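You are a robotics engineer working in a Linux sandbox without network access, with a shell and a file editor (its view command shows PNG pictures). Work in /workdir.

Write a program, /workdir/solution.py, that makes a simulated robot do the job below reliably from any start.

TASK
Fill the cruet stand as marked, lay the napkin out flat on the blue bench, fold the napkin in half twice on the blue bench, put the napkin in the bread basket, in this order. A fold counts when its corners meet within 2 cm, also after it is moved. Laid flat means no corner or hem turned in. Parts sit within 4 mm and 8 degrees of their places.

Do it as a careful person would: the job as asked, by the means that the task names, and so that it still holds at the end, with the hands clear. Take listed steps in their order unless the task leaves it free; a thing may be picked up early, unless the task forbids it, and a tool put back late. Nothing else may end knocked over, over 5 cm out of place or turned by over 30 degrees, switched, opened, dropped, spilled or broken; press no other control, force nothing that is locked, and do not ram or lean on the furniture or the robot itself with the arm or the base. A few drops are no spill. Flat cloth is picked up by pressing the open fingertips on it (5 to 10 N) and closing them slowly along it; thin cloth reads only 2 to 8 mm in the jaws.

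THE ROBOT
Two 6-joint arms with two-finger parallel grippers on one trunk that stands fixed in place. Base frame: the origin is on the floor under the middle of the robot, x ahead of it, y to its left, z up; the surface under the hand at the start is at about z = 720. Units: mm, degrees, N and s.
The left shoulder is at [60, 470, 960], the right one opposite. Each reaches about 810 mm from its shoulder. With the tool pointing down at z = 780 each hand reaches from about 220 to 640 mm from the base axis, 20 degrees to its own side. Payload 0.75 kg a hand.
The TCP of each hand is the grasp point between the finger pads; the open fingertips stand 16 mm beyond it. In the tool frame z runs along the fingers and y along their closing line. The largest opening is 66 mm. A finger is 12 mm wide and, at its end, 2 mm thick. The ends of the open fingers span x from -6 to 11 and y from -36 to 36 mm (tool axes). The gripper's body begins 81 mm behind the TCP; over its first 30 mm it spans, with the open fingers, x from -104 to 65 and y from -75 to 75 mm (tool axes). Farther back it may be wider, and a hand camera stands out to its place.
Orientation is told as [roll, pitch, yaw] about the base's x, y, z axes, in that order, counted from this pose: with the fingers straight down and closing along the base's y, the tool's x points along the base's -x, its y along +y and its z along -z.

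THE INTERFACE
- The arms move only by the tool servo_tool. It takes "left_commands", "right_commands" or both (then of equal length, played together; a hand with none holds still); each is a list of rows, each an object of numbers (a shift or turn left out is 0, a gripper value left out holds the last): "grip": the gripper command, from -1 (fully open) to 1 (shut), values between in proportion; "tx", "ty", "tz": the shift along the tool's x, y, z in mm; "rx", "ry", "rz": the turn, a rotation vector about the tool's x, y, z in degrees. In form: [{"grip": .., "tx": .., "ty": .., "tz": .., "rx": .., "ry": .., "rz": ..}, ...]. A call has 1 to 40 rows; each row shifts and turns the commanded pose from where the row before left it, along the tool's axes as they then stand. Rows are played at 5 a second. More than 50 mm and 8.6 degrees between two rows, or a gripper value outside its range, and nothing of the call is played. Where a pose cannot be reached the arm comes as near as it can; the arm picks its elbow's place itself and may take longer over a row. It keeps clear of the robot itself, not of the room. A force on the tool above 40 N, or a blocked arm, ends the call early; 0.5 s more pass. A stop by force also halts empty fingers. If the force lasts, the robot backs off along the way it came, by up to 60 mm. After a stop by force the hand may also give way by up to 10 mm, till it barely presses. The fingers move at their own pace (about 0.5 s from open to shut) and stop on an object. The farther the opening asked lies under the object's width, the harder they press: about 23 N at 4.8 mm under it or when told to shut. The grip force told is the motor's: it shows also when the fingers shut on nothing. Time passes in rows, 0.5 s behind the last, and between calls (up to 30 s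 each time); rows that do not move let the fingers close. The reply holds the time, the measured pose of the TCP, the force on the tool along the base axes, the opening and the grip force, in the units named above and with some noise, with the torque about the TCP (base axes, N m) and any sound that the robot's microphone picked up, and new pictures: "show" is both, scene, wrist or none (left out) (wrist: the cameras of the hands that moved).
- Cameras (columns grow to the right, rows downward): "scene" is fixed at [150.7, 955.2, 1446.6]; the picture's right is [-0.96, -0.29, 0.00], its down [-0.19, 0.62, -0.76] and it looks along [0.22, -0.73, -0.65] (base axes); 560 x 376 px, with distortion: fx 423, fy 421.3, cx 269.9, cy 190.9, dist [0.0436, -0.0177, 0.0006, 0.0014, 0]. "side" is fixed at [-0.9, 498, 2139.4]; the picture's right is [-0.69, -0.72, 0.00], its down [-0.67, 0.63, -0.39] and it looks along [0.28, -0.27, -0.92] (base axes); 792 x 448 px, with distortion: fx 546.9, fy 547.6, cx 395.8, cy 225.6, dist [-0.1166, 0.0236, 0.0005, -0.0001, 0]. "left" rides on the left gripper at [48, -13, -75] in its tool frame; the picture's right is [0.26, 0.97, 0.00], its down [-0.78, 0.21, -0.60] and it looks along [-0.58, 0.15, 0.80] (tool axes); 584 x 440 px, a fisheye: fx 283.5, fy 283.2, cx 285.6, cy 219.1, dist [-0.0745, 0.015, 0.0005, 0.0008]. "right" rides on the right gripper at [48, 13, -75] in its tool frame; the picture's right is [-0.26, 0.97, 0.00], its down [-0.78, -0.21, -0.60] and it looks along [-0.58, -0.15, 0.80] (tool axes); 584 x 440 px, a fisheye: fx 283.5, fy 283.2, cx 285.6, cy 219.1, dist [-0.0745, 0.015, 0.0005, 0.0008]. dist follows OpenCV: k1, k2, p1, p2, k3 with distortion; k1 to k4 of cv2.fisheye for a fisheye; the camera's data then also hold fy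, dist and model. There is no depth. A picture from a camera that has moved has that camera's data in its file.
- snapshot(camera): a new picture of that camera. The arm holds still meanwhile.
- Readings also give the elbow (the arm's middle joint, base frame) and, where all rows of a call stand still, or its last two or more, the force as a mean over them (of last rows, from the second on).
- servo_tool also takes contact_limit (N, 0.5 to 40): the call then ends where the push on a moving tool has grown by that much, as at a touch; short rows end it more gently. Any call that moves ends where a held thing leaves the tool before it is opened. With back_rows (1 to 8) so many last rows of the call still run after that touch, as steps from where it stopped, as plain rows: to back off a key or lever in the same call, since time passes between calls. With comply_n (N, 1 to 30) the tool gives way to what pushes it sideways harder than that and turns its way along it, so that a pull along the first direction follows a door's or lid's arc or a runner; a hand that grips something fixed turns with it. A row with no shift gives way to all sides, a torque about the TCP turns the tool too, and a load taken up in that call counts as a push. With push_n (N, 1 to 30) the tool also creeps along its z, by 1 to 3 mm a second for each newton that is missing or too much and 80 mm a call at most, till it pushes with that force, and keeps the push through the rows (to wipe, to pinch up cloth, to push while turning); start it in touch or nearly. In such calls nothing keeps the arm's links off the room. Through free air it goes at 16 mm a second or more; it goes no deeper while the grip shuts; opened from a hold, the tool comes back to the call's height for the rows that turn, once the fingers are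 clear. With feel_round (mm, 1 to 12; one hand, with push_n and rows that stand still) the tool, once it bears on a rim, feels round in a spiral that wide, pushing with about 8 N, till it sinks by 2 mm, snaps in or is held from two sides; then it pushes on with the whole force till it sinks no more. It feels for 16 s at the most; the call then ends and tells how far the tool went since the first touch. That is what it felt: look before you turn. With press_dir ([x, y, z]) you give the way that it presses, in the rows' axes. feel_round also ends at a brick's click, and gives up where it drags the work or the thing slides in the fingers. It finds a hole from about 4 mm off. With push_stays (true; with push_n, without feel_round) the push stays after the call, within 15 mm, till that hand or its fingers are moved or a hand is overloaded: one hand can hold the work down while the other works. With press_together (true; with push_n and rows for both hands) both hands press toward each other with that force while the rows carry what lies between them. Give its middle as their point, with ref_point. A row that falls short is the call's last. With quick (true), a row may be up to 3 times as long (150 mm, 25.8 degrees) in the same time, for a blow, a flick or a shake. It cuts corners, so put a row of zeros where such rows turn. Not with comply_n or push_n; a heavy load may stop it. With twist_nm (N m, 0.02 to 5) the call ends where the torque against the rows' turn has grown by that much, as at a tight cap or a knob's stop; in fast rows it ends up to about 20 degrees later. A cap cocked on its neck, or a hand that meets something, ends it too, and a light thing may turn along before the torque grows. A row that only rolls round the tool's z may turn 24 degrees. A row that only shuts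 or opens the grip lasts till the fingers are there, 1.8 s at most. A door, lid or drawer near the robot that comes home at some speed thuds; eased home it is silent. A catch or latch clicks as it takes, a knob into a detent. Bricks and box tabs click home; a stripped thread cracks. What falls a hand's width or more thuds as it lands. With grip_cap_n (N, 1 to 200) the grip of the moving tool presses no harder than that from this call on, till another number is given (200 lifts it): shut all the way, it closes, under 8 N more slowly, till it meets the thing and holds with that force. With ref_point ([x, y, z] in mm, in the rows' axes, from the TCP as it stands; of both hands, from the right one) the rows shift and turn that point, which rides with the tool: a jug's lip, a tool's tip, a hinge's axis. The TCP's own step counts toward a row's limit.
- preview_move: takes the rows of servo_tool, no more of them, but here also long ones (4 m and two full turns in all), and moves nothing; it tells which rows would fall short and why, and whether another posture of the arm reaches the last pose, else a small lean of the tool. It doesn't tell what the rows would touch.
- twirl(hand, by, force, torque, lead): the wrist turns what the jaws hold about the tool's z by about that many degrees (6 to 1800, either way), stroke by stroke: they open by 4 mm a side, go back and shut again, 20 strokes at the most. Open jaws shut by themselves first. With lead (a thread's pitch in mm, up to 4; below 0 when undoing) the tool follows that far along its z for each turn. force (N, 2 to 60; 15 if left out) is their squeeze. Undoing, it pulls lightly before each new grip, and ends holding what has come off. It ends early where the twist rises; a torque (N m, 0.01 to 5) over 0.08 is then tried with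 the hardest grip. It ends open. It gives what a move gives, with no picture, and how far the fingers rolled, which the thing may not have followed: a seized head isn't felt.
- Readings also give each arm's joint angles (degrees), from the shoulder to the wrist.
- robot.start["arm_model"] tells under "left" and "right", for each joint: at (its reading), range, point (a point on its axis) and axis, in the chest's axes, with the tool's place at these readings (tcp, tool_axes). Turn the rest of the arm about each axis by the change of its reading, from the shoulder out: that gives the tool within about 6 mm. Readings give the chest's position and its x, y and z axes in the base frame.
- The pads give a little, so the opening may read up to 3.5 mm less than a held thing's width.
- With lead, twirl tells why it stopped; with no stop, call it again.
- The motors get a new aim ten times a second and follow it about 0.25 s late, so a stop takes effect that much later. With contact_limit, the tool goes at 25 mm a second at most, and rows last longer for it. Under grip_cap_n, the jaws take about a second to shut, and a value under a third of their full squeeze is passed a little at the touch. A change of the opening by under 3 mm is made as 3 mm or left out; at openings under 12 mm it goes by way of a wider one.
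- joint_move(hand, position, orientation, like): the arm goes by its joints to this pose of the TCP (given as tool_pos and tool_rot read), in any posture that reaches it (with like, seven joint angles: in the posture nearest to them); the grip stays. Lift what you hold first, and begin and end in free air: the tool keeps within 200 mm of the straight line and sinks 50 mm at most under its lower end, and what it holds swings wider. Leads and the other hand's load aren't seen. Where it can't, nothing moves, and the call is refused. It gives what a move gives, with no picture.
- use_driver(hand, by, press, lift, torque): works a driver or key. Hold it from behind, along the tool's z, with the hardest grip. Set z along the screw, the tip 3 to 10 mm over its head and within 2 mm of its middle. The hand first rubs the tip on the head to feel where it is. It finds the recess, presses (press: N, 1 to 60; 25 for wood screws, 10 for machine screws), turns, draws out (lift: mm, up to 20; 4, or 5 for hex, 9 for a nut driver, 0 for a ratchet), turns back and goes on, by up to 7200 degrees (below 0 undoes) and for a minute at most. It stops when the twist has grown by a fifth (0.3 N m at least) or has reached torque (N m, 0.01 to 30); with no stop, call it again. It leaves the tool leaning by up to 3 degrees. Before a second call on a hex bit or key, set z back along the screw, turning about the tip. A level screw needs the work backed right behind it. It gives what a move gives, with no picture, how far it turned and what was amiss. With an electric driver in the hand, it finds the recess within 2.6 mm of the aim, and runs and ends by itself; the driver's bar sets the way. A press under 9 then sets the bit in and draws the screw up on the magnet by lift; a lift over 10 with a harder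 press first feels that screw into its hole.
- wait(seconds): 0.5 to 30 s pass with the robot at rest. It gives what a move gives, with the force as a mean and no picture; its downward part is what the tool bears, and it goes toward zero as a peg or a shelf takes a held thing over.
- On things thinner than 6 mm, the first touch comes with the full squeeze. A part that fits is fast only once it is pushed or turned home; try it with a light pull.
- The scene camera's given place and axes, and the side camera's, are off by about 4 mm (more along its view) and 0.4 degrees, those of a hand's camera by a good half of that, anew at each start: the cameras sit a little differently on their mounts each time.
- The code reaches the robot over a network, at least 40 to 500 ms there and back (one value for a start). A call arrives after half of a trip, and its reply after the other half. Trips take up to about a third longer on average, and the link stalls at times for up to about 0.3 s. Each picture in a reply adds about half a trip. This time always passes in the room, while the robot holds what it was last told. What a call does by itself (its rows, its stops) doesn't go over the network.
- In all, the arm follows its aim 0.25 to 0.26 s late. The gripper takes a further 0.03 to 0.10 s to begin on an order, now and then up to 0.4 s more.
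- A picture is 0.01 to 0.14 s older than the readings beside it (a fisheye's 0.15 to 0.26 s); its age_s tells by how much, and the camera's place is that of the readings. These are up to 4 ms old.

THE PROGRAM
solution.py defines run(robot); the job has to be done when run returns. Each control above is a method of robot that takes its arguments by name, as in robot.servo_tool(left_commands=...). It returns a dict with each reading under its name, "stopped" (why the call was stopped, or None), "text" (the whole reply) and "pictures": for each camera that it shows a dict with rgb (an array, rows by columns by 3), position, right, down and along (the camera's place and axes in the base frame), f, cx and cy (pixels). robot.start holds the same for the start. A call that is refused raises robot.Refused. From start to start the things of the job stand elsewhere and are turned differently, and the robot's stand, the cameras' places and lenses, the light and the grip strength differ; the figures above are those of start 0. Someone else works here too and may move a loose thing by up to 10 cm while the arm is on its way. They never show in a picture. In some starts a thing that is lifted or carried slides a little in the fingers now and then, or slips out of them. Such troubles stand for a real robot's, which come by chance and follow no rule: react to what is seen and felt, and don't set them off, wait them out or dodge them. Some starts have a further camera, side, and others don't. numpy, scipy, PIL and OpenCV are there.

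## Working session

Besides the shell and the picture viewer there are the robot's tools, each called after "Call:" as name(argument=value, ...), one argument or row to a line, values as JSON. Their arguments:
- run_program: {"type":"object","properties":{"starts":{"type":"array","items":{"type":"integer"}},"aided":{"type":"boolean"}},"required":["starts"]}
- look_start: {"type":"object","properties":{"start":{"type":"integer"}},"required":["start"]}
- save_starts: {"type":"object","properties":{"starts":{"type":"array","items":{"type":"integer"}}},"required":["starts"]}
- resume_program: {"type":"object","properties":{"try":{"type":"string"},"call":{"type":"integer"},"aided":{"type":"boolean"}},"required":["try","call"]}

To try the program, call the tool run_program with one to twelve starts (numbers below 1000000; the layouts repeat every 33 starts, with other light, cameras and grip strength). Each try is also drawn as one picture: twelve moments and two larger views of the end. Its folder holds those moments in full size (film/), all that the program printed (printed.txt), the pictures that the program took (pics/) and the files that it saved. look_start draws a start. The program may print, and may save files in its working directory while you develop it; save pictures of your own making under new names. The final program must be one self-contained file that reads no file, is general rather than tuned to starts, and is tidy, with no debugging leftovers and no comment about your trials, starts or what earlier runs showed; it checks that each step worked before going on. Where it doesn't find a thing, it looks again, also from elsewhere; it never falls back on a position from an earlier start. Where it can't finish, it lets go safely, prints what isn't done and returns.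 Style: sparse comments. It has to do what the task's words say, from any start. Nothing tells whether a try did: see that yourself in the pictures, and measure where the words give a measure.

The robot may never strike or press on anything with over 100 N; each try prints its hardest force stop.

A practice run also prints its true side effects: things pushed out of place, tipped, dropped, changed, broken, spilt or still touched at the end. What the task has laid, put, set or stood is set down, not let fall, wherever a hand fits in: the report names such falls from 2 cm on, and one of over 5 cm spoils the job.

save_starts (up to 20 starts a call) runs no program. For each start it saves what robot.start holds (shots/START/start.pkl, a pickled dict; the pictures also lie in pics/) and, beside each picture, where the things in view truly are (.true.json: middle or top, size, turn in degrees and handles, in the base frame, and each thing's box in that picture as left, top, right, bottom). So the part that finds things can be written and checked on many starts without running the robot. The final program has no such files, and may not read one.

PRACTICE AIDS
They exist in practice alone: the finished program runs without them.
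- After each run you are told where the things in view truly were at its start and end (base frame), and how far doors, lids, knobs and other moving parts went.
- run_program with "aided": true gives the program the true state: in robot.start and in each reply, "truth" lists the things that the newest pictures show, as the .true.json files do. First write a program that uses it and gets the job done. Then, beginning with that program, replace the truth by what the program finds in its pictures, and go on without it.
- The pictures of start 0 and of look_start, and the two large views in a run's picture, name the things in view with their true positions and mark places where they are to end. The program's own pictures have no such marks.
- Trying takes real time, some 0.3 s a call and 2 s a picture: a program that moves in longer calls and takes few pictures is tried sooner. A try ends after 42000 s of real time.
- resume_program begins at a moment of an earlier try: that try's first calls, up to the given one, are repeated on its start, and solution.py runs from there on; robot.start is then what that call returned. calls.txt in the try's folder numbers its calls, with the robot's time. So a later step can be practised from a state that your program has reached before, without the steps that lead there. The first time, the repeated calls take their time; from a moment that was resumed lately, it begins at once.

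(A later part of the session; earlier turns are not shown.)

Call:
run_program(
  starts=[4,5,13,15,18,20,21,23,26,30],
  aided=true,
)

```text
start 4: the program crashed; ended at 14 s after 8 calls; force stops 0; side effects: none; picture: runs/008_start4/film.png
truly, at the start (base frame, mm): cruet stand middle [238.0, 367.0, 798.0], turned -85.0 degrees; oil flask middle [366.0, 541.0, 783.0], turned 110.0 degrees; vinegar flask middle [378.0, 361.0, 783.0], turned -29.0 degrees; salt shaker middle [564.0, 302.0, 752.0], turned 33.0 degrees; pepper shaker middle [471.0, 243.0, 752.0], turned -29.0 degrees; toothpick pot middle [292.0, 541.0, 753.0], turned 101.0 degrees; napkin middle [311.0, 103.0, 739.0], its own corners [[248.0, 105.0, 726.0], [345.0, 12.0, 722.0], [302.0, 175.0, 754.0], [263.0, 211.0, 721.0]], 19% lying open; blue bench top [390.0, 60.0, 720.0], turned -90.0 degrees; bread basket top [305.0, -260.0, 726.0], turned -90.0 degrees; bread basket middle [305.0, -260.0, 735.0], turned -90.0 degrees
truly, at the end (base frame, mm): cruet stand middle [238.0, 367.0, 798.0], turned -85.0 degrees; oil flask middle [366.0, 541.0, 783.0], turned 110.0 degrees; vinegar flask middle [378.0, 361.0, 783.0], turned -29.0 degrees; salt shaker middle [564.0, 302.0, 752.0], turned 33.0 degrees; pepper shaker middle [471.0, 243.0, 752.0], turned -29.0 degrees; toothpick pot middle [292.0, 541.0, 753.0], turned 101.0 degrees; napkin middle [311.0, 103.0, 739.0], its own corners [[248.0, 105.0, 726.0], [345.0, 12.0, 722.0], [302.0, 175.0, 754.0], [263.0, 211.0, 721.0]], 19% lying open; blue bench top [390.0, 60.0, 720.0], turned -90.0 degrees; bread basket top [305.0, -260.0, 726.0], turned -90.0 degrees; bread basket middle [305.0, -260.0, 735.0], turned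 -90.0 degrees
Traceback (most recent call last):
  File "solution.py", line 5, in run
    views=S.calibrate_both()+S.sweep()
          ~~~~~~~~~~~~~~~~^^
  File "/workdir/dev/sol.py", line 682, in calibrate_both
    self.calibrate(right, [(60, 35, 300), (30, 25, 300), (100, 30, 300), (140, 35, 300), (85, 55, 420),
    ~~~~~~~~~~~~~~^^^^^^^^^^^^^^^^^^^^^^^^^^^^^^^^^^^^^^^^^^^^^^^^^^^^^^^^^^^^^^^^^^^^^^^^^^^^^^^^^^^^^
  File "/workdir/dev/sol.py", line 674, in calibrate
    raise Unfinished("the %s hand could not see the cruet stand" % arm.name)
sol.Unfinished: the right hand could not see the cruet stand

start 5: the program ran to its end; ended at 52 s after 37 calls; force stops 0; side effects: none; picture: runs/008_start5/film.png
truly, at the start (base frame, mm): cruet stand middle [336.0, 167.0, 798.0], turned -84.0 degrees; oil flask middle [653.0, 196.0, 783.0], turned -176.0 degrees; vinegar flask middle [507.0, 387.0, 783.0], turned 73.0 degrees; salt shaker middle [462.0, 142.0, 752.0], turned -18.0 degrees; pepper shaker middle [564.0, 266.0, 752.0], turned 106.0 degrees; toothpick pot middle [641.0, 96.0, 753.0], turned -138.0 degrees; napkin middle [446.0, -140.0, 739.0], its own corners [[396.0, -146.0, 728.0], [445.0, -239.0, 722.0], [448.0, -74.0, 751.0], [417.0, -22.0, 721.0]], 18% lying open; blue bench top [490.0, -90.0, 720.0], turned -90.0 degrees; bread basket top [405.0, -410.0, 726.0], turned -90.0 degrees; red tape gun middle [469.0, 984.0, 749.0], turned 10.0 degrees; bread basket middle [405.0, -410.0, 735.0], turned -90.0 degrees
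truly, at the end (base frame, mm): cruet stand middle [336.0, 167.0, 798.0], turned -84.0 degrees; oil flask middle [653.0, 196.0, 783.0], turned -176.0 degrees; vinegar flask middle [507.0, 387.0, 783.0], turned 73.0 degrees; salt shaker middle [462.0, 142.0, 752.0], turned -18.0 degrees; pepper shaker middle [564.0, 266.0, 752.0], turned 106.0 degrees; toothpick pot middle [641.0, 96.0, 753.0], turned -138.0 degrees; napkin middle [446.0, -140.0, 739.0], its own corners [[396.0, -146.0, 728.0], [445.0, -239.0, 722.0], [448.0, -74.0, 751.0], [417.0, -22.0, 721.0]], 18% lying open; blue bench top [490.0, -90.0, 720.0], turned -90.0 degrees; bread basket top [405.0, -410.0, 726.0], turned -90.0 degrees; bread basket middle [405.0, -410.0, 735.0], turned -90.0 degrees
1 [8, 5] [336.  168.3 -83.3]

start 13: the program crashed; ended at 14 s after 8 calls; force stops 0; side effects: none; picture: runs/008_start13/film.png
truly, at the start (base frame, mm): cruet stand middle [234.0, 306.0, 798.0], turned -98.0 degrees; oil flask middle [539.0, 452.0, 783.0], turned 42.0 degrees; vinegar flask middle [414.0, 375.0, 783.0], turned 113.0 degrees; salt shaker middle [412.0, 523.0, 752.0], turned -50.0 degrees; pepper shaker middle [565.0, 165.0, 752.0], turned -130.0 degrees; toothpick pot middle [445.0, 262.0, 753.0], turned 147.0 degrees; napkin middle [377.0, 78.0, 740.0], its own corners [[325.0, 77.0, 730.0], [384.0, -19.0, 722.0], [369.0, 91.0, 768.0], [355.0, 195.0, 721.0]], 16% lying open; blue bench top [390.0, 60.0, 720.0], turned -90.0 degrees; bread basket top [305.0, -260.0, 726.0], turned -90.0 degrees; bread basket middle [305.0, -260.0, 735.0], turned -90.0 degrees; leaflet middle [764.0, 90.0, 903.0], turned -90.0 degrees
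truly, at the end (base frame, mm): cruet stand middle [234.0, 306.0, 798.0], turned -98.0 degrees; oil flask middle [539.0, 452.0, 783.0], turned 42.0 degrees; vinegar flask middle [414.0, 375.0, 783.0], turned 113.0 degrees; salt shaker middle [412.0, 523.0, 752.0], turned -50.0 degrees; pepper shaker middle [565.0, 165.0, 752.0], turned -130.0 degrees; toothpick pot middle [445.0, 262.0, 753.0], turned 147.0 degrees; napkin middle [377.0, 78.0, 740.0], its own corners [[325.0, 77.0, 730.0], [384.0, -19.0, 722.0], [369.0, 91.0, 768.0], [355.0, 195.0, 721.0]], 16% lying open; blue bench top [390.0, 60.0, 720.0], turned -90.0 degrees; bread basket top [305.0, -260.0, 726.0], turned -90.0 degrees; bread basket middle [305.0, -260.0, 735.0], turned -90.0 degrees
Traceback (most recent call last):
  File "solution.py", line 5, in run
    views=S.calibrate_both()+S.sweep()
          ~~~~~~~~~~~~~~~~^^
  File "/workdir/dev/sol.py", line 682, in calibrate_both
    self.calibrate(right, [(60, 35, 300), (30, 25, 300), (100, 30, 300), (140, 35, 300), (85, 55, 420),
    ~~~~~~~~~~~~~~^^^^^^^^^^^^^^^^^^^^^^^^^^^^^^^^^^^^^^^^^^^^^^^^^^^^^^^^^^^^^^^^^^^^^^^^^^^^^^^^^^^^^
  File "/workdir/dev/sol.py", line 674, in calibrate
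    raise Unfinished("the %s hand could not see the cruet stand" % arm.name)
sol.Unfinished: the right hand could not see the cruet stand

start 15: the program crashed; ended at 13 s after 8 calls; force stops 0; side effects: none; picture: runs/008_start15/film.png
truly, at the start (base frame, mm): cruet stand middle [408.0, 429.0, 798.0], turned -83.0 degrees; oil flask middle [728.0, 411.0, 783.0], turned -150.0 degrees; vinegar flask middle [680.0, 314.0, 783.0], turned 59.0 degrees; salt shaker middle [608.0, 435.0, 752.0], turned 113.0 degrees; pepper shaker middle [551.0, 345.0, 752.0], turned 177.0 degrees; toothpick pot middle [595.0, 227.0, 753.0], turned -38.0 degrees; napkin middle [471.0, 75.0, 741.0], its own corners [[407.0, 104.0, 721.0], [454.0, -13.0, 723.0], [543.0, 118.0, 738.0], [501.0, 200.0, 721.0]], 20% lying open; blue bench top [490.0, 110.0, 720.0], turned -90.0 degrees; bread basket top [405.0, -210.0, 726.0], turned -90.0 degrees; bread basket middle [405.0, -210.0, 735.0], turned -90.0 degrees
truly, at the end (base frame, mm): cruet stand middle [408.0, 429.0, 798.0], turned -83.0 degrees; oil flask middle [728.0, 411.0, 783.0], turned -150.0 degrees; vinegar flask middle [680.0, 314.0, 783.0], turned 59.0 degrees; salt shaker middle [608.0, 435.0, 752.0], turned 113.0 degrees; pepper shaker middle [551.0, 345.0, 752.0], turned 177.0 degrees; toothpick pot middle [595.0, 227.0, 753.0], turned -38.0 degrees; napkin middle [471.0, 75.0, 741.0], its own corners [[407.0, 104.0, 721.0], [454.0, -13.0, 723.0], [543.0, 118.0, 738.0], [501.0, 200.0, 721.0]], 20% lying open; blue bench top [490.0, 110.0, 720.0], turned -90.0 degrees; bread basket top [405.0, -210.0, 726.0], turned -90.0 degrees
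Traceback (most recent call last):
  File "solution.py", line 5, in run
    views=S.calibrate_both()+S.sweep()
          ~~~~~~~~~~~~~~~~^^
  File "/workdir/dev/sol.py", line 682, in calibrate_both
    self.calibrate(right, [(60, 35, 300), (30, 25, 300), (100, 30, 300), (140, 35, 300), (85, 55, 420),
    ~~~~~~~~~~~~~~^^^^^^^^^^^^^^^^^^^^^^^^^^^^^^^^^^^^^^^^^^^^^^^^^^^^^^^^^^^^^^^^^^^^^^^^^^^^^^^^^^^^^
  File "/workdir/dev/sol.py", line 674, in calibrate
    raise Unfinished("the %s hand could not see the cruet stand" % arm.name)
sol.Unfinished: the right hand could not see the cruet stand

start 18: the program crashed; ended at 12 s after 8 calls; force stops 0; side effects: none; picture: runs/008_start18/film.png
truly, at the start (base frame, mm): cruet stand middle [265.0, 287.0, 798.0], turned -87.0 degrees; oil flask middle [522.0, 335.0, 783.0], turned 62.0 degrees; vinegar flask middle [493.0, 237.0, 783.0], turned -177.0 degrees; salt shaker middle [444.0, 170.0, 752.0], turned -171.0 degrees; pepper shaker middle [513.0, 140.0, 752.0], turned -89.0 degrees; toothpick pot middle [390.0, 169.0, 753.0], turned -101.0 degrees; napkin middle [339.0, -8.0, 741.0], its own corners [[276.0, 25.0, 721.0], [325.0, -95.0, 721.0], [352.0, -90.0, 774.0], [348.0, 137.0, 721.0]], 22% lying open; blue bench top [440.0, -40.0, 720.0], turned -90.0 degrees; bread basket top [355.0, -360.0, 726.0], turned -90.0 degrees; bread basket middle [355.0, -360.0, 735.0], turned -90.0 degrees
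truly, at the end (base frame, mm): cruet stand middle [265.0, 287.0, 798.0], turned -87.0 degrees; oil flask middle [522.0, 335.0, 783.0], turned 62.0 degrees; vinegar flask middle [493.0, 237.0, 783.0], turned -177.0 degrees; salt shaker middle [444.0, 170.0, 752.0], turned -171.0 degrees; pepper shaker middle [513.0, 140.0, 752.0], turned -89.0 degrees; toothpick pot middle [390.0, 169.0, 753.0], turned -101.0 degrees; napkin middle [339.0, -8.0, 741.0], its own corners [[276.0, 25.0, 721.0], [325.0, -95.0, 721.0], [352.0, -90.0, 774.0], [348.0, 137.0, 721.0]], 22% lying open; blue bench top [440.0, -40.0, 720.0], turned -90.0 degrees; bread basket top [355.0, -360.0, 726.0], turned -90.0 degrees
Traceback (most recent call last):
  File "solution.py", line 5, in run
    views=S.calibrate_both()+S.sweep()
          ~~~~~~~~~~~~~~~~^^
  File "/workdir/dev/sol.py", line 682, in calibrate_both
    self.calibrate(right, [(60, 35, 300), (30, 25, 300), (100, 30, 300), (140, 35, 300), (85, 55, 420),
    ~~~~~~~~~~~~~~^^^^^^^^^^^^^^^^^^^^^^^^^^^^^^^^^^^^^^^^^^^^^^^^^^^^^^^^^^^^^^^^^^^^^^^^^^^^^^^^^^^^^
  File "/workdir/dev/sol.py", line 674, in calibrate
    raise Unfinished("the %s hand could not see the cruet stand" % arm.name)
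sol.Unfinished: the right hand could not see the cruet stand

start 20: the program crashed; ended at 13 s after 8 calls; force stops 0; side effects: none; picture: runs/008_start20/film.png
truly, at the start (base frame, mm): cruet stand middle [289.0, 350.0, 798.0], turned 98.0 degrees; oil flask middle [360.0, 490.0, 783.0], turned -86.0 degrees; vinegar flask middle [530.0, 246.0, 783.0], turned -123.0 degrees; salt shaker middle [694.0, 393.0, 752.0], turned -141.0 degrees; pepper shaker middle [583.0, 477.0, 752.0], turned 135.0 degrees; toothpick pot middle [526.0, 394.0, 753.0], turned -72.0 degrees; napkin middle [440.0, 74.0, 741.0], its own corners [[372.0, 81.0, 721.0], [461.0, -18.0, 722.0], [467.0, 107.0, 757.0], [420.0, 201.0, 722.0]], 23% lying open; bread basket top [355.0, -260.0, 726.0], turned -90.0 degrees; bread basket middle [355.0, -260.0, 735.0], turned -90.0 degrees
truly, at the end (base frame, mm): cruet stand middle [289.0, 350.0, 798.0], turned 98.0 degrees; oil flask middle [360.0, 490.0, 783.0], turned -86.0 degrees; vinegar flask middle [530.0, 246.0, 783.0], turned -123.0 degrees; salt shaker middle [694.0, 393.0, 752.0], turned -141.0 degrees; pepper shaker middle [583.0, 477.0, 752.0], turned 135.0 degrees; toothpick pot middle [526.0, 394.0, 753.0], turned -72.0 degrees; napkin middle [440.0, 74.0, 741.0], its own corners [[372.0, 81.0, 721.0], [461.0, -18.0, 722.0], [467.0, 107.0, 757.0], [420.0, 201.0, 722.0]], 23% lying open; blue bench top [440.0, 60.0, 720.0], turned -90.0 degrees; bread basket top [355.0, -260.0, 726.0], turned -90.0 degrees; bread basket middle [355.0, -260.0, 735.0], turned -90.0 degrees
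Traceback (most recent call last):
  File "solution.py", line 5, in run
    views=S.calibrate_both()+S.sweep()
          ~~~~~~~~~~~~~~~~^^
  File "/workdir/dev/sol.py", line 682, in calibrate_both
    self.calibrate(right, [(60, 35, 300), (30, 25, 300), (100, 30, 300), (140, 35, 300), (85, 55, 420),
    ~~~~~~~~~~~~~~^^^^^^^^^^^^^^^^^^^^^^^^^^^^^^^^^^^^^^^^^^^^^^^^^^^^^^^^^^^^^^^^^^^^^^^^^^^^^^^^^^^^^
  File "/workdir/dev/sol.py", line 674, in calibrate
    raise Unfinished("the %s hand could not see the cruet stand" % arm.name)
sol.Unfinished: the right hand could not see the cruet stand

start 21: the program crashed; ended at 13 s after 8 calls; force stops 0; side effects: none; picture: runs/008_start21/film.png
truly, at the start (base frame, mm): cruet stand middle [289.0, 441.0, 798.0], turned -108.0 degrees; oil flask middle [505.0, 657.0, 783.0], turned -168.0 degrees; vinegar flask middle [484.0, 366.0, 783.0], turned 94.0 degrees; salt shaker middle [361.0, 605.0, 752.0], turned 120.0 degrees; pepper shaker middle [633.0, 440.0, 752.0], turned 163.0 degrees; toothpick pot middle [479.0, 454.0, 753.0], turned -8.0 degrees; napkin middle [388.0, 86.0, 742.0], its own corners [[332.0, 115.0, 721.0], [365.0, 0.0, 722.0], [460.0, 110.0, 757.0], [402.0, 195.0, 722.0]], 21% lying open; blue bench top [440.0, 160.0, 720.0], turned -90.0 degrees; bread basket top [355.0, -160.0, 726.0], turned -90.0 degrees; bread basket middle [355.0, -160.0, 735.0], turned -90.0 degrees
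truly, at the end (base frame, mm): cruet stand middle [289.0, 441.0, 798.0], turned -108.0 degrees; oil flask middle [505.0, 657.0, 783.0], turned -168.0 degrees; vinegar flask middle [484.0, 366.0, 783.0], turned 94.0 degrees; salt shaker middle [361.0, 605.0, 752.0], turned 120.0 degrees; pepper shaker middle [633.0, 440.0, 752.0], turned 163.0 degrees; toothpick pot middle [479.0, 454.0, 753.0], turned -8.0 degrees; napkin middle [388.0, 86.0, 742.0], its own corners [[332.0, 115.0, 721.0], [365.0, 0.0, 722.0], [460.0, 110.0, 757.0], [402.0, 195.0, 722.0]], 21% lying open; blue bench top [440.0, 160.0, 720.0], turned -90.0 degrees; bread basket top [355.0, -160.0, 726.0], turned -90.0 degrees; bread basket middle [355.0, -160.0, 735.0], turned -90.0 degrees; leaflet middle [815.0, 172.0, 903.0], turned -91.0 degrees
Traceback (most recent call last):
  File "solution.py", line 5, in run
    views=S.calibrate_both()+S.sweep()
          ~~~~~~~~~~~~~~~~^^
  File "/workdir/dev/sol.py", line 682, in calibrate_both
    self.calibrate(right, [(60, 35, 300), (30, 25, 300), (100, 30, 300), (140, 35, 300), (85, 55, 420),
    ~~~~~~~~~~~~~~^^^^^^^^^^^^^^^^^^^^^^^^^^^^^^^^^^^^^^^^^^^^^^^^^^^^^^^^^^^^^^^^^^^^^^^^^^^^^^^^^^^^^
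  File "/workdir/dev/sol.py", line 674, in calibrate
    raise Unfinished("the %s hand could not see the cruet stand" % arm.name)
sol.Unfinished: the right hand could not see the cruet stand

start 23: the program crashed; ended at 14 s after 8 calls; force stops 0; side effects: none; picture: runs/008_start23/film.png
truly, at the start (base frame, mm): cruet stand middle [240.0, 260.0, 798.0], turned -90.0 degrees; oil flask middle [394.0, 182.0, 783.0], turned -85.0 degrees; vinegar flask middle [578.0, 88.0, 783.0], turned -154.0 degrees; salt shaker middle [311.0, 137.0, 752.0], turned -176.0 degrees; pepper shaker middle [453.0, 267.0, 752.0], turned -155.0 degrees; toothpick pot middle [228.0, 380.0, 753.0], turned 179.0 degrees; napkin middle [264.0, -36.0, 740.0], its own corners [[205.0, -43.0, 721.0], [315.0, -115.0, 724.0], [262.0, -32.0, 775.0], [201.0, 74.0, 721.0]], 16% lying open; blue bench top [390.0, -40.0, 720.0], turned -90.0 degrees; bread basket top [305.0, -360.0, 726.0], turned -90.0 degrees; bread basket middle [305.0, -360.0, 735.0], turned -90.0 degrees; leaflet middle [773.0, -56.0, 903.0], turned -90.0 degrees
truly, at the end (base frame, mm): cruet stand middle [240.0, 260.0, 798.0], turned -90.0 degrees; oil flask middle [394.0, 182.0, 783.0], turned -85.0 degrees; vinegar flask middle [578.0, 88.0, 783.0], turned -154.0 degrees; salt shaker middle [311.0, 137.0, 752.0], turned -176.0 degrees; pepper shaker middle [453.0, 267.0, 752.0], turned -155.0 degrees; toothpick pot middle [228.0, 380.0, 753.0], turned 179.0 degrees; napkin middle [264.0, -36.0, 740.0], its own corners [[205.0, -43.0, 721.0], [315.0, -115.0, 724.0], [262.0, -32.0, 775.0], [201.0, 74.0, 721.0]], 16% lying open; blue bench top [390.0, -40.0, 720.0], turned -90.0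 degrees; bread basket top [305.0, -360.0, 726.0], turned -90.0 degrees
Traceback (most recent call last):
  File "solution.py", line 5, in run
    views=S.calibrate_both()+S.sweep()
          ~~~~~~~~~~~~~~~~^^
  File "/workdir/dev/sol.py", line 682, in calibrate_both
    self.calibrate(right, [(60, 35, 300), (30, 25, 300), (100, 30, 300), (140, 35, 300), (85, 55, 420),
    ~~~~~~~~~~~~~~^^^^^^^^^^^^^^^^^^^^^^^^^^^^^^^^^^^^^^^^^^^^^^^^^^^^^^^^^^^^^^^^^^^^^^^^^^^^^^^^^^^^^
  File "/workdir/dev/sol.py", line 674, in calibrate
    raise Unfinished("the %s hand could not see the cruet stand" % arm.name)
sol.Unfinished: the right hand could not see the cruet stand

start 26: the program ran to its end; ended at 47 s after 35 calls; force stops 0; side effects: none; picture: runs/008_start26/film.png
truly, at the start (base frame, mm): cruet stand middle [336.0, 287.0, 798.0], turned 91.0 degrees; oil flask middle [285.0, 424.0, 783.0], turned -178.0 degrees; vinegar flask middle [524.0, 256.0, 783.0], turned 10.0 degrees; salt shaker middle [509.0, 503.0, 752.0], turned 25.0 degrees; pepper shaker middle [659.0, 297.0, 752.0], turned -39.0 degrees; toothpick pot middle [651.0, 229.0, 753.0], turned 94.0 degrees; napkin middle [431.0, 22.0, 741.0], its own corners [[372.0, 24.0, 733.0], [462.0, -65.0, 723.0], [479.0, 99.0, 727.0], [384.0, 147.0, 721.0]], 19% lying open; blue bench top [440.0, 60.0, 720.0], turned -90.0 degrees; bread basket top [355.0, -260.0, 726.0], turned -90.0 degrees; bread basket middle [355.0, -260.0, 735.0], turned -90.0 degrees
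truly, at the end (base frame, mm): cruet stand middle [336.0, 287.0, 798.0], turned 91.0 degrees; oil flask middle [285.0, 424.0, 783.0], turned -178.0 degrees; vinegar flask middle [524.0, 256.0, 783.0], turned 10.0 degrees; salt shaker middle [509.0, 503.0, 752.0], turned 25.0 degrees; pepper shaker middle [659.0, 297.0, 752.0], turned -39.0 degrees; toothpick pot middle [651.0, 229.0, 753.0], turned 94.0 degrees; napkin middle [431.0, 22.0, 741.0], its own corners [[372.0, 24.0, 733.0], [462.0, -65.0, 723.0], [479.0, 99.0, 727.0], [384.0, 147.0, 721.0]], 19% lying open; blue bench top [440.0, 60.0, 720.0], turned -90.0 degrees; bread basket top [355.0, -260.0, 726.0], turned -90.0 degrees; bread basket middle [355.0, -260.0, 735.0], turned -90.0 degrees
1 [8, 4] [329.1 289.3  91. ]

start 30: the program crashed; ended at 14 s after 8 calls; force stops 0; side effects: none; picture: runs/008_start30/film.png
truly, at the start (base frame, mm): cruet stand middle [278.0, 294.0, 798.0], turned -84.0 degrees; oil flask middle [530.0, 418.0, 783.0], turned -174.0 degrees; vinegar flask middle [557.0, 160.0, 783.0], turned -7.0 degrees; salt shaker middle [400.0, 246.0, 752.0], turned 136.0 degrees; pepper shaker middle [498.0, 351.0, 752.0], turned 69.0 degrees; toothpick pot middle [221.0, 472.0, 753.0], turned 13.0 degrees; napkin middle [405.0, 46.0, 738.0], its own corners [[334.0, 57.0, 721.0], [394.0, -58.0, 723.0], [456.0, 119.0, 744.0], [377.0, 180.0, 721.0]], 27% lying open; blue bench top [440.0, 60.0, 720.0], turned -90.0 degrees; bread basket top [355.0, -260.0, 726.0], turned -90.0 degrees; bread basket middle [355.0, -260.0, 735.0], turned -90.0 degrees
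truly, at the end (base frame, mm): cruet stand middle [278.0, 294.0, 798.0], turned -84.0 degrees; oil flask middle [530.0, 418.0, 783.0], turned -174.0 degrees; vinegar flask middle [557.0, 160.0, 783.0], turned -7.0 degrees; salt shaker middle [400.0, 246.0, 752.0], turned 136.0 degrees; pepper shaker middle [498.0, 351.0, 752.0], turned 69.0 degrees; toothpick pot middle [221.0, 472.0, 753.0], turned 13.0 degrees; napkin middle [405.0, 46.0, 738.0], its own corners [[334.0, 57.0, 721.0], [394.0, -58.0, 723.0], [456.0, 119.0, 744.0], [377.0, 180.0, 721.0]], 27% lying open; blue bench top [440.0, 60.0, 720.0], turned -90.0 degrees; bread basket top [355.0, -260.0, 726.0], turned -90.0 degrees; bread basket middle [355.0, -260.0, 735.0], turned -90.0 degrees
Traceback (most recent call last):
  File "solution.py", line 5, in run
    views=S.calibrate_both()+S.sweep()
          ~~~~~~~~~~~~~~~~^^
  File "/workdir/dev/sol.py", line 682, in calibrate_both
    self.calibrate(right, [(60, 35, 300), (30, 25, 300), (100, 30, 300), (140, 35, 300), (85, 55, 420),
    ~~~~~~~~~~~~~~^^^^^^^^^^^^^^^^^^^^^^^^^^^^^^^^^^^^^^^^^^^^^^^^^^^^^^^^^^^^^^^^^^^^^^^^^^^^^^^^^^^^^
  File "/workdir/dev/sol.py", line 674, in calibrate
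    raise Unfinished("the %s hand could not see the cruet stand" % arm.name)
sol.Unfinished: the right hand could not see the cruet stand
```

```bash
cd /workdir && ls -la . dev dev/parts && cat solution.py && cat dev/build.sh && wc -l dev/parts/*.py
```

```text
.:
total 36
drwxr-xr-x  7 agent agent 4096 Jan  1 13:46 .
drwxr-xr-x 22 root  root  4096 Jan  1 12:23 ..
drwxr-xr-x  4 agent agent 4096 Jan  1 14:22 dev
drwxr-xr-x  2 agent agent 4096 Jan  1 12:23 pics
drwxr-xr-x 20 agent agent 4096 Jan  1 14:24 runs
drwxr-xr-x 42 agent agent 4096 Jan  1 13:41 shots
-rw-r--r--  1 agent agent  377 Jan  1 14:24 solution.py
drwxr-xr-x  3 agent agent 4096 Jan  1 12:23 start0

dev:
total 178260
drwxr-xr-x 4 agent agent      4096 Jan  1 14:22 .
drwxr-xr-x 7 agent agent      4096 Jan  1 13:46 ..
drwxr-xr-x 2 agent agent      4096 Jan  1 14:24 __pycache__
-rw-r--r-- 1 agent agent       473 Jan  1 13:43 a1.py
-rw-r--r-- 1 agent agent       306 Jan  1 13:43 a2.py
-rw-r--r-- 1 agent agent       201 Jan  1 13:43 a3.py
-rw-r--r-- 1 agent agent       594 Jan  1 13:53 a4.py
-rw-r--r-- 1 agent agent       718 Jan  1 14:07 a5.py
-rw-r--r-- 1 agent agent      2110 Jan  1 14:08 a6.py
-rw-r--r-- 1 agent agent      2192 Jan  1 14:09 a7.py
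-rw-r--r-- 1 agent agent      1275 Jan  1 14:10 a8.py
-rw-r--r-- 1 agent agent      1102 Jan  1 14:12 a9.py
-rw-r--r-- 1 agent agent       881 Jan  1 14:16 b1.py
-rw-r--r-- 1 agent agent      1338 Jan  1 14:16 b2.py
-rw-r--r-- 1 agent agent      1084 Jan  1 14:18 b3.py
-rw-r--r-- 1 agent agent      1748 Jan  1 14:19 b4.py
-rw-r--r-- 1 agent agent      1352 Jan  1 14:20 b5.py
-rw-r--r-- 1 agent agent      1174 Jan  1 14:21 b6.py
-rw-r--r-- 1 agent agent      1013 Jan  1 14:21 b7.py
-rw-r--r-- 1 agent agent      1022 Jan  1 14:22 b8.py
-rwxr-xr-x 1 agent agent        81 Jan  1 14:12 build.sh
-rw-r--r-- 1 agent agent 160844013 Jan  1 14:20 cal.pkl
-rw-r--r-- 1 agent agent      1784 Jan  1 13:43 common.py
-rw-r--r-- 1 agent agent      1204 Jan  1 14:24 devkit.py
-rw-r--r-- 1 agent agent      1573 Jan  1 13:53 kin.py
-rw-r--r-- 1 agent agent    128871 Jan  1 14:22 o.png
-rw-r--r-- 1 agent agent   1872241 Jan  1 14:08 obs.pkl
drwxr-xr-x 2 agent agent      4096 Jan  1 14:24 parts
-rw-r--r-- 1 agent agent   4398977 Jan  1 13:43 s_left.png
-rw-r--r-- 1 agent agent   4578921 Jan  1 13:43 s_right.png
-rw-r--r-- 1 agent agent   4055732 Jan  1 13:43 s_scene.png
-rw-r--r-- 1 agent agent   6504746 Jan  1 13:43 s_side.png
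-rw-r--r-- 1 agent agent     31275 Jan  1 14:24 sol.py
-rw-r--r-- 1 agent agent      3496 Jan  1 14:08 trk.py

dev/parts:
total 44
drwxr-xr-x 2 agent agent  4096 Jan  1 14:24 .
drwxr-xr-x 4 agent agent  4096 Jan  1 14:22 ..
-rw-r--r-- 1 agent agent 15301 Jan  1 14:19 10_base.py
-rw-r--r-- 1 agent agent 11677 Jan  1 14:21 20_stand.py
-rw-r--r-- 1 agent agent  4297 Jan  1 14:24 50_survey.py
import sys; sys.path.insert(0,'/workdir/dev')
from devkit import *
def run(robot):
    g=Rig(robot); watch(g); S=Survey(g)
    views=S.calibrate_both()+S.sweep()
    C=S.calibration; print(len(C.places),[sum(s.view.arm is a for s,p in C.sightings) for a in g.arms],C.stand)
    save('log.pkl',dict(C=C,views=[v.update() for v in views],T=T(robot.start),T1=T(g.reply),LOG=LOG))
#!/bin/sh
cd /workdir/dev; cat parts/*.py > sol.py; python3 -m py_compile sol.py
  355 dev/parts/10_base.py
  249 dev/parts/20_stand.py
  101 dev/parts/50_survey.py
  705 total
```

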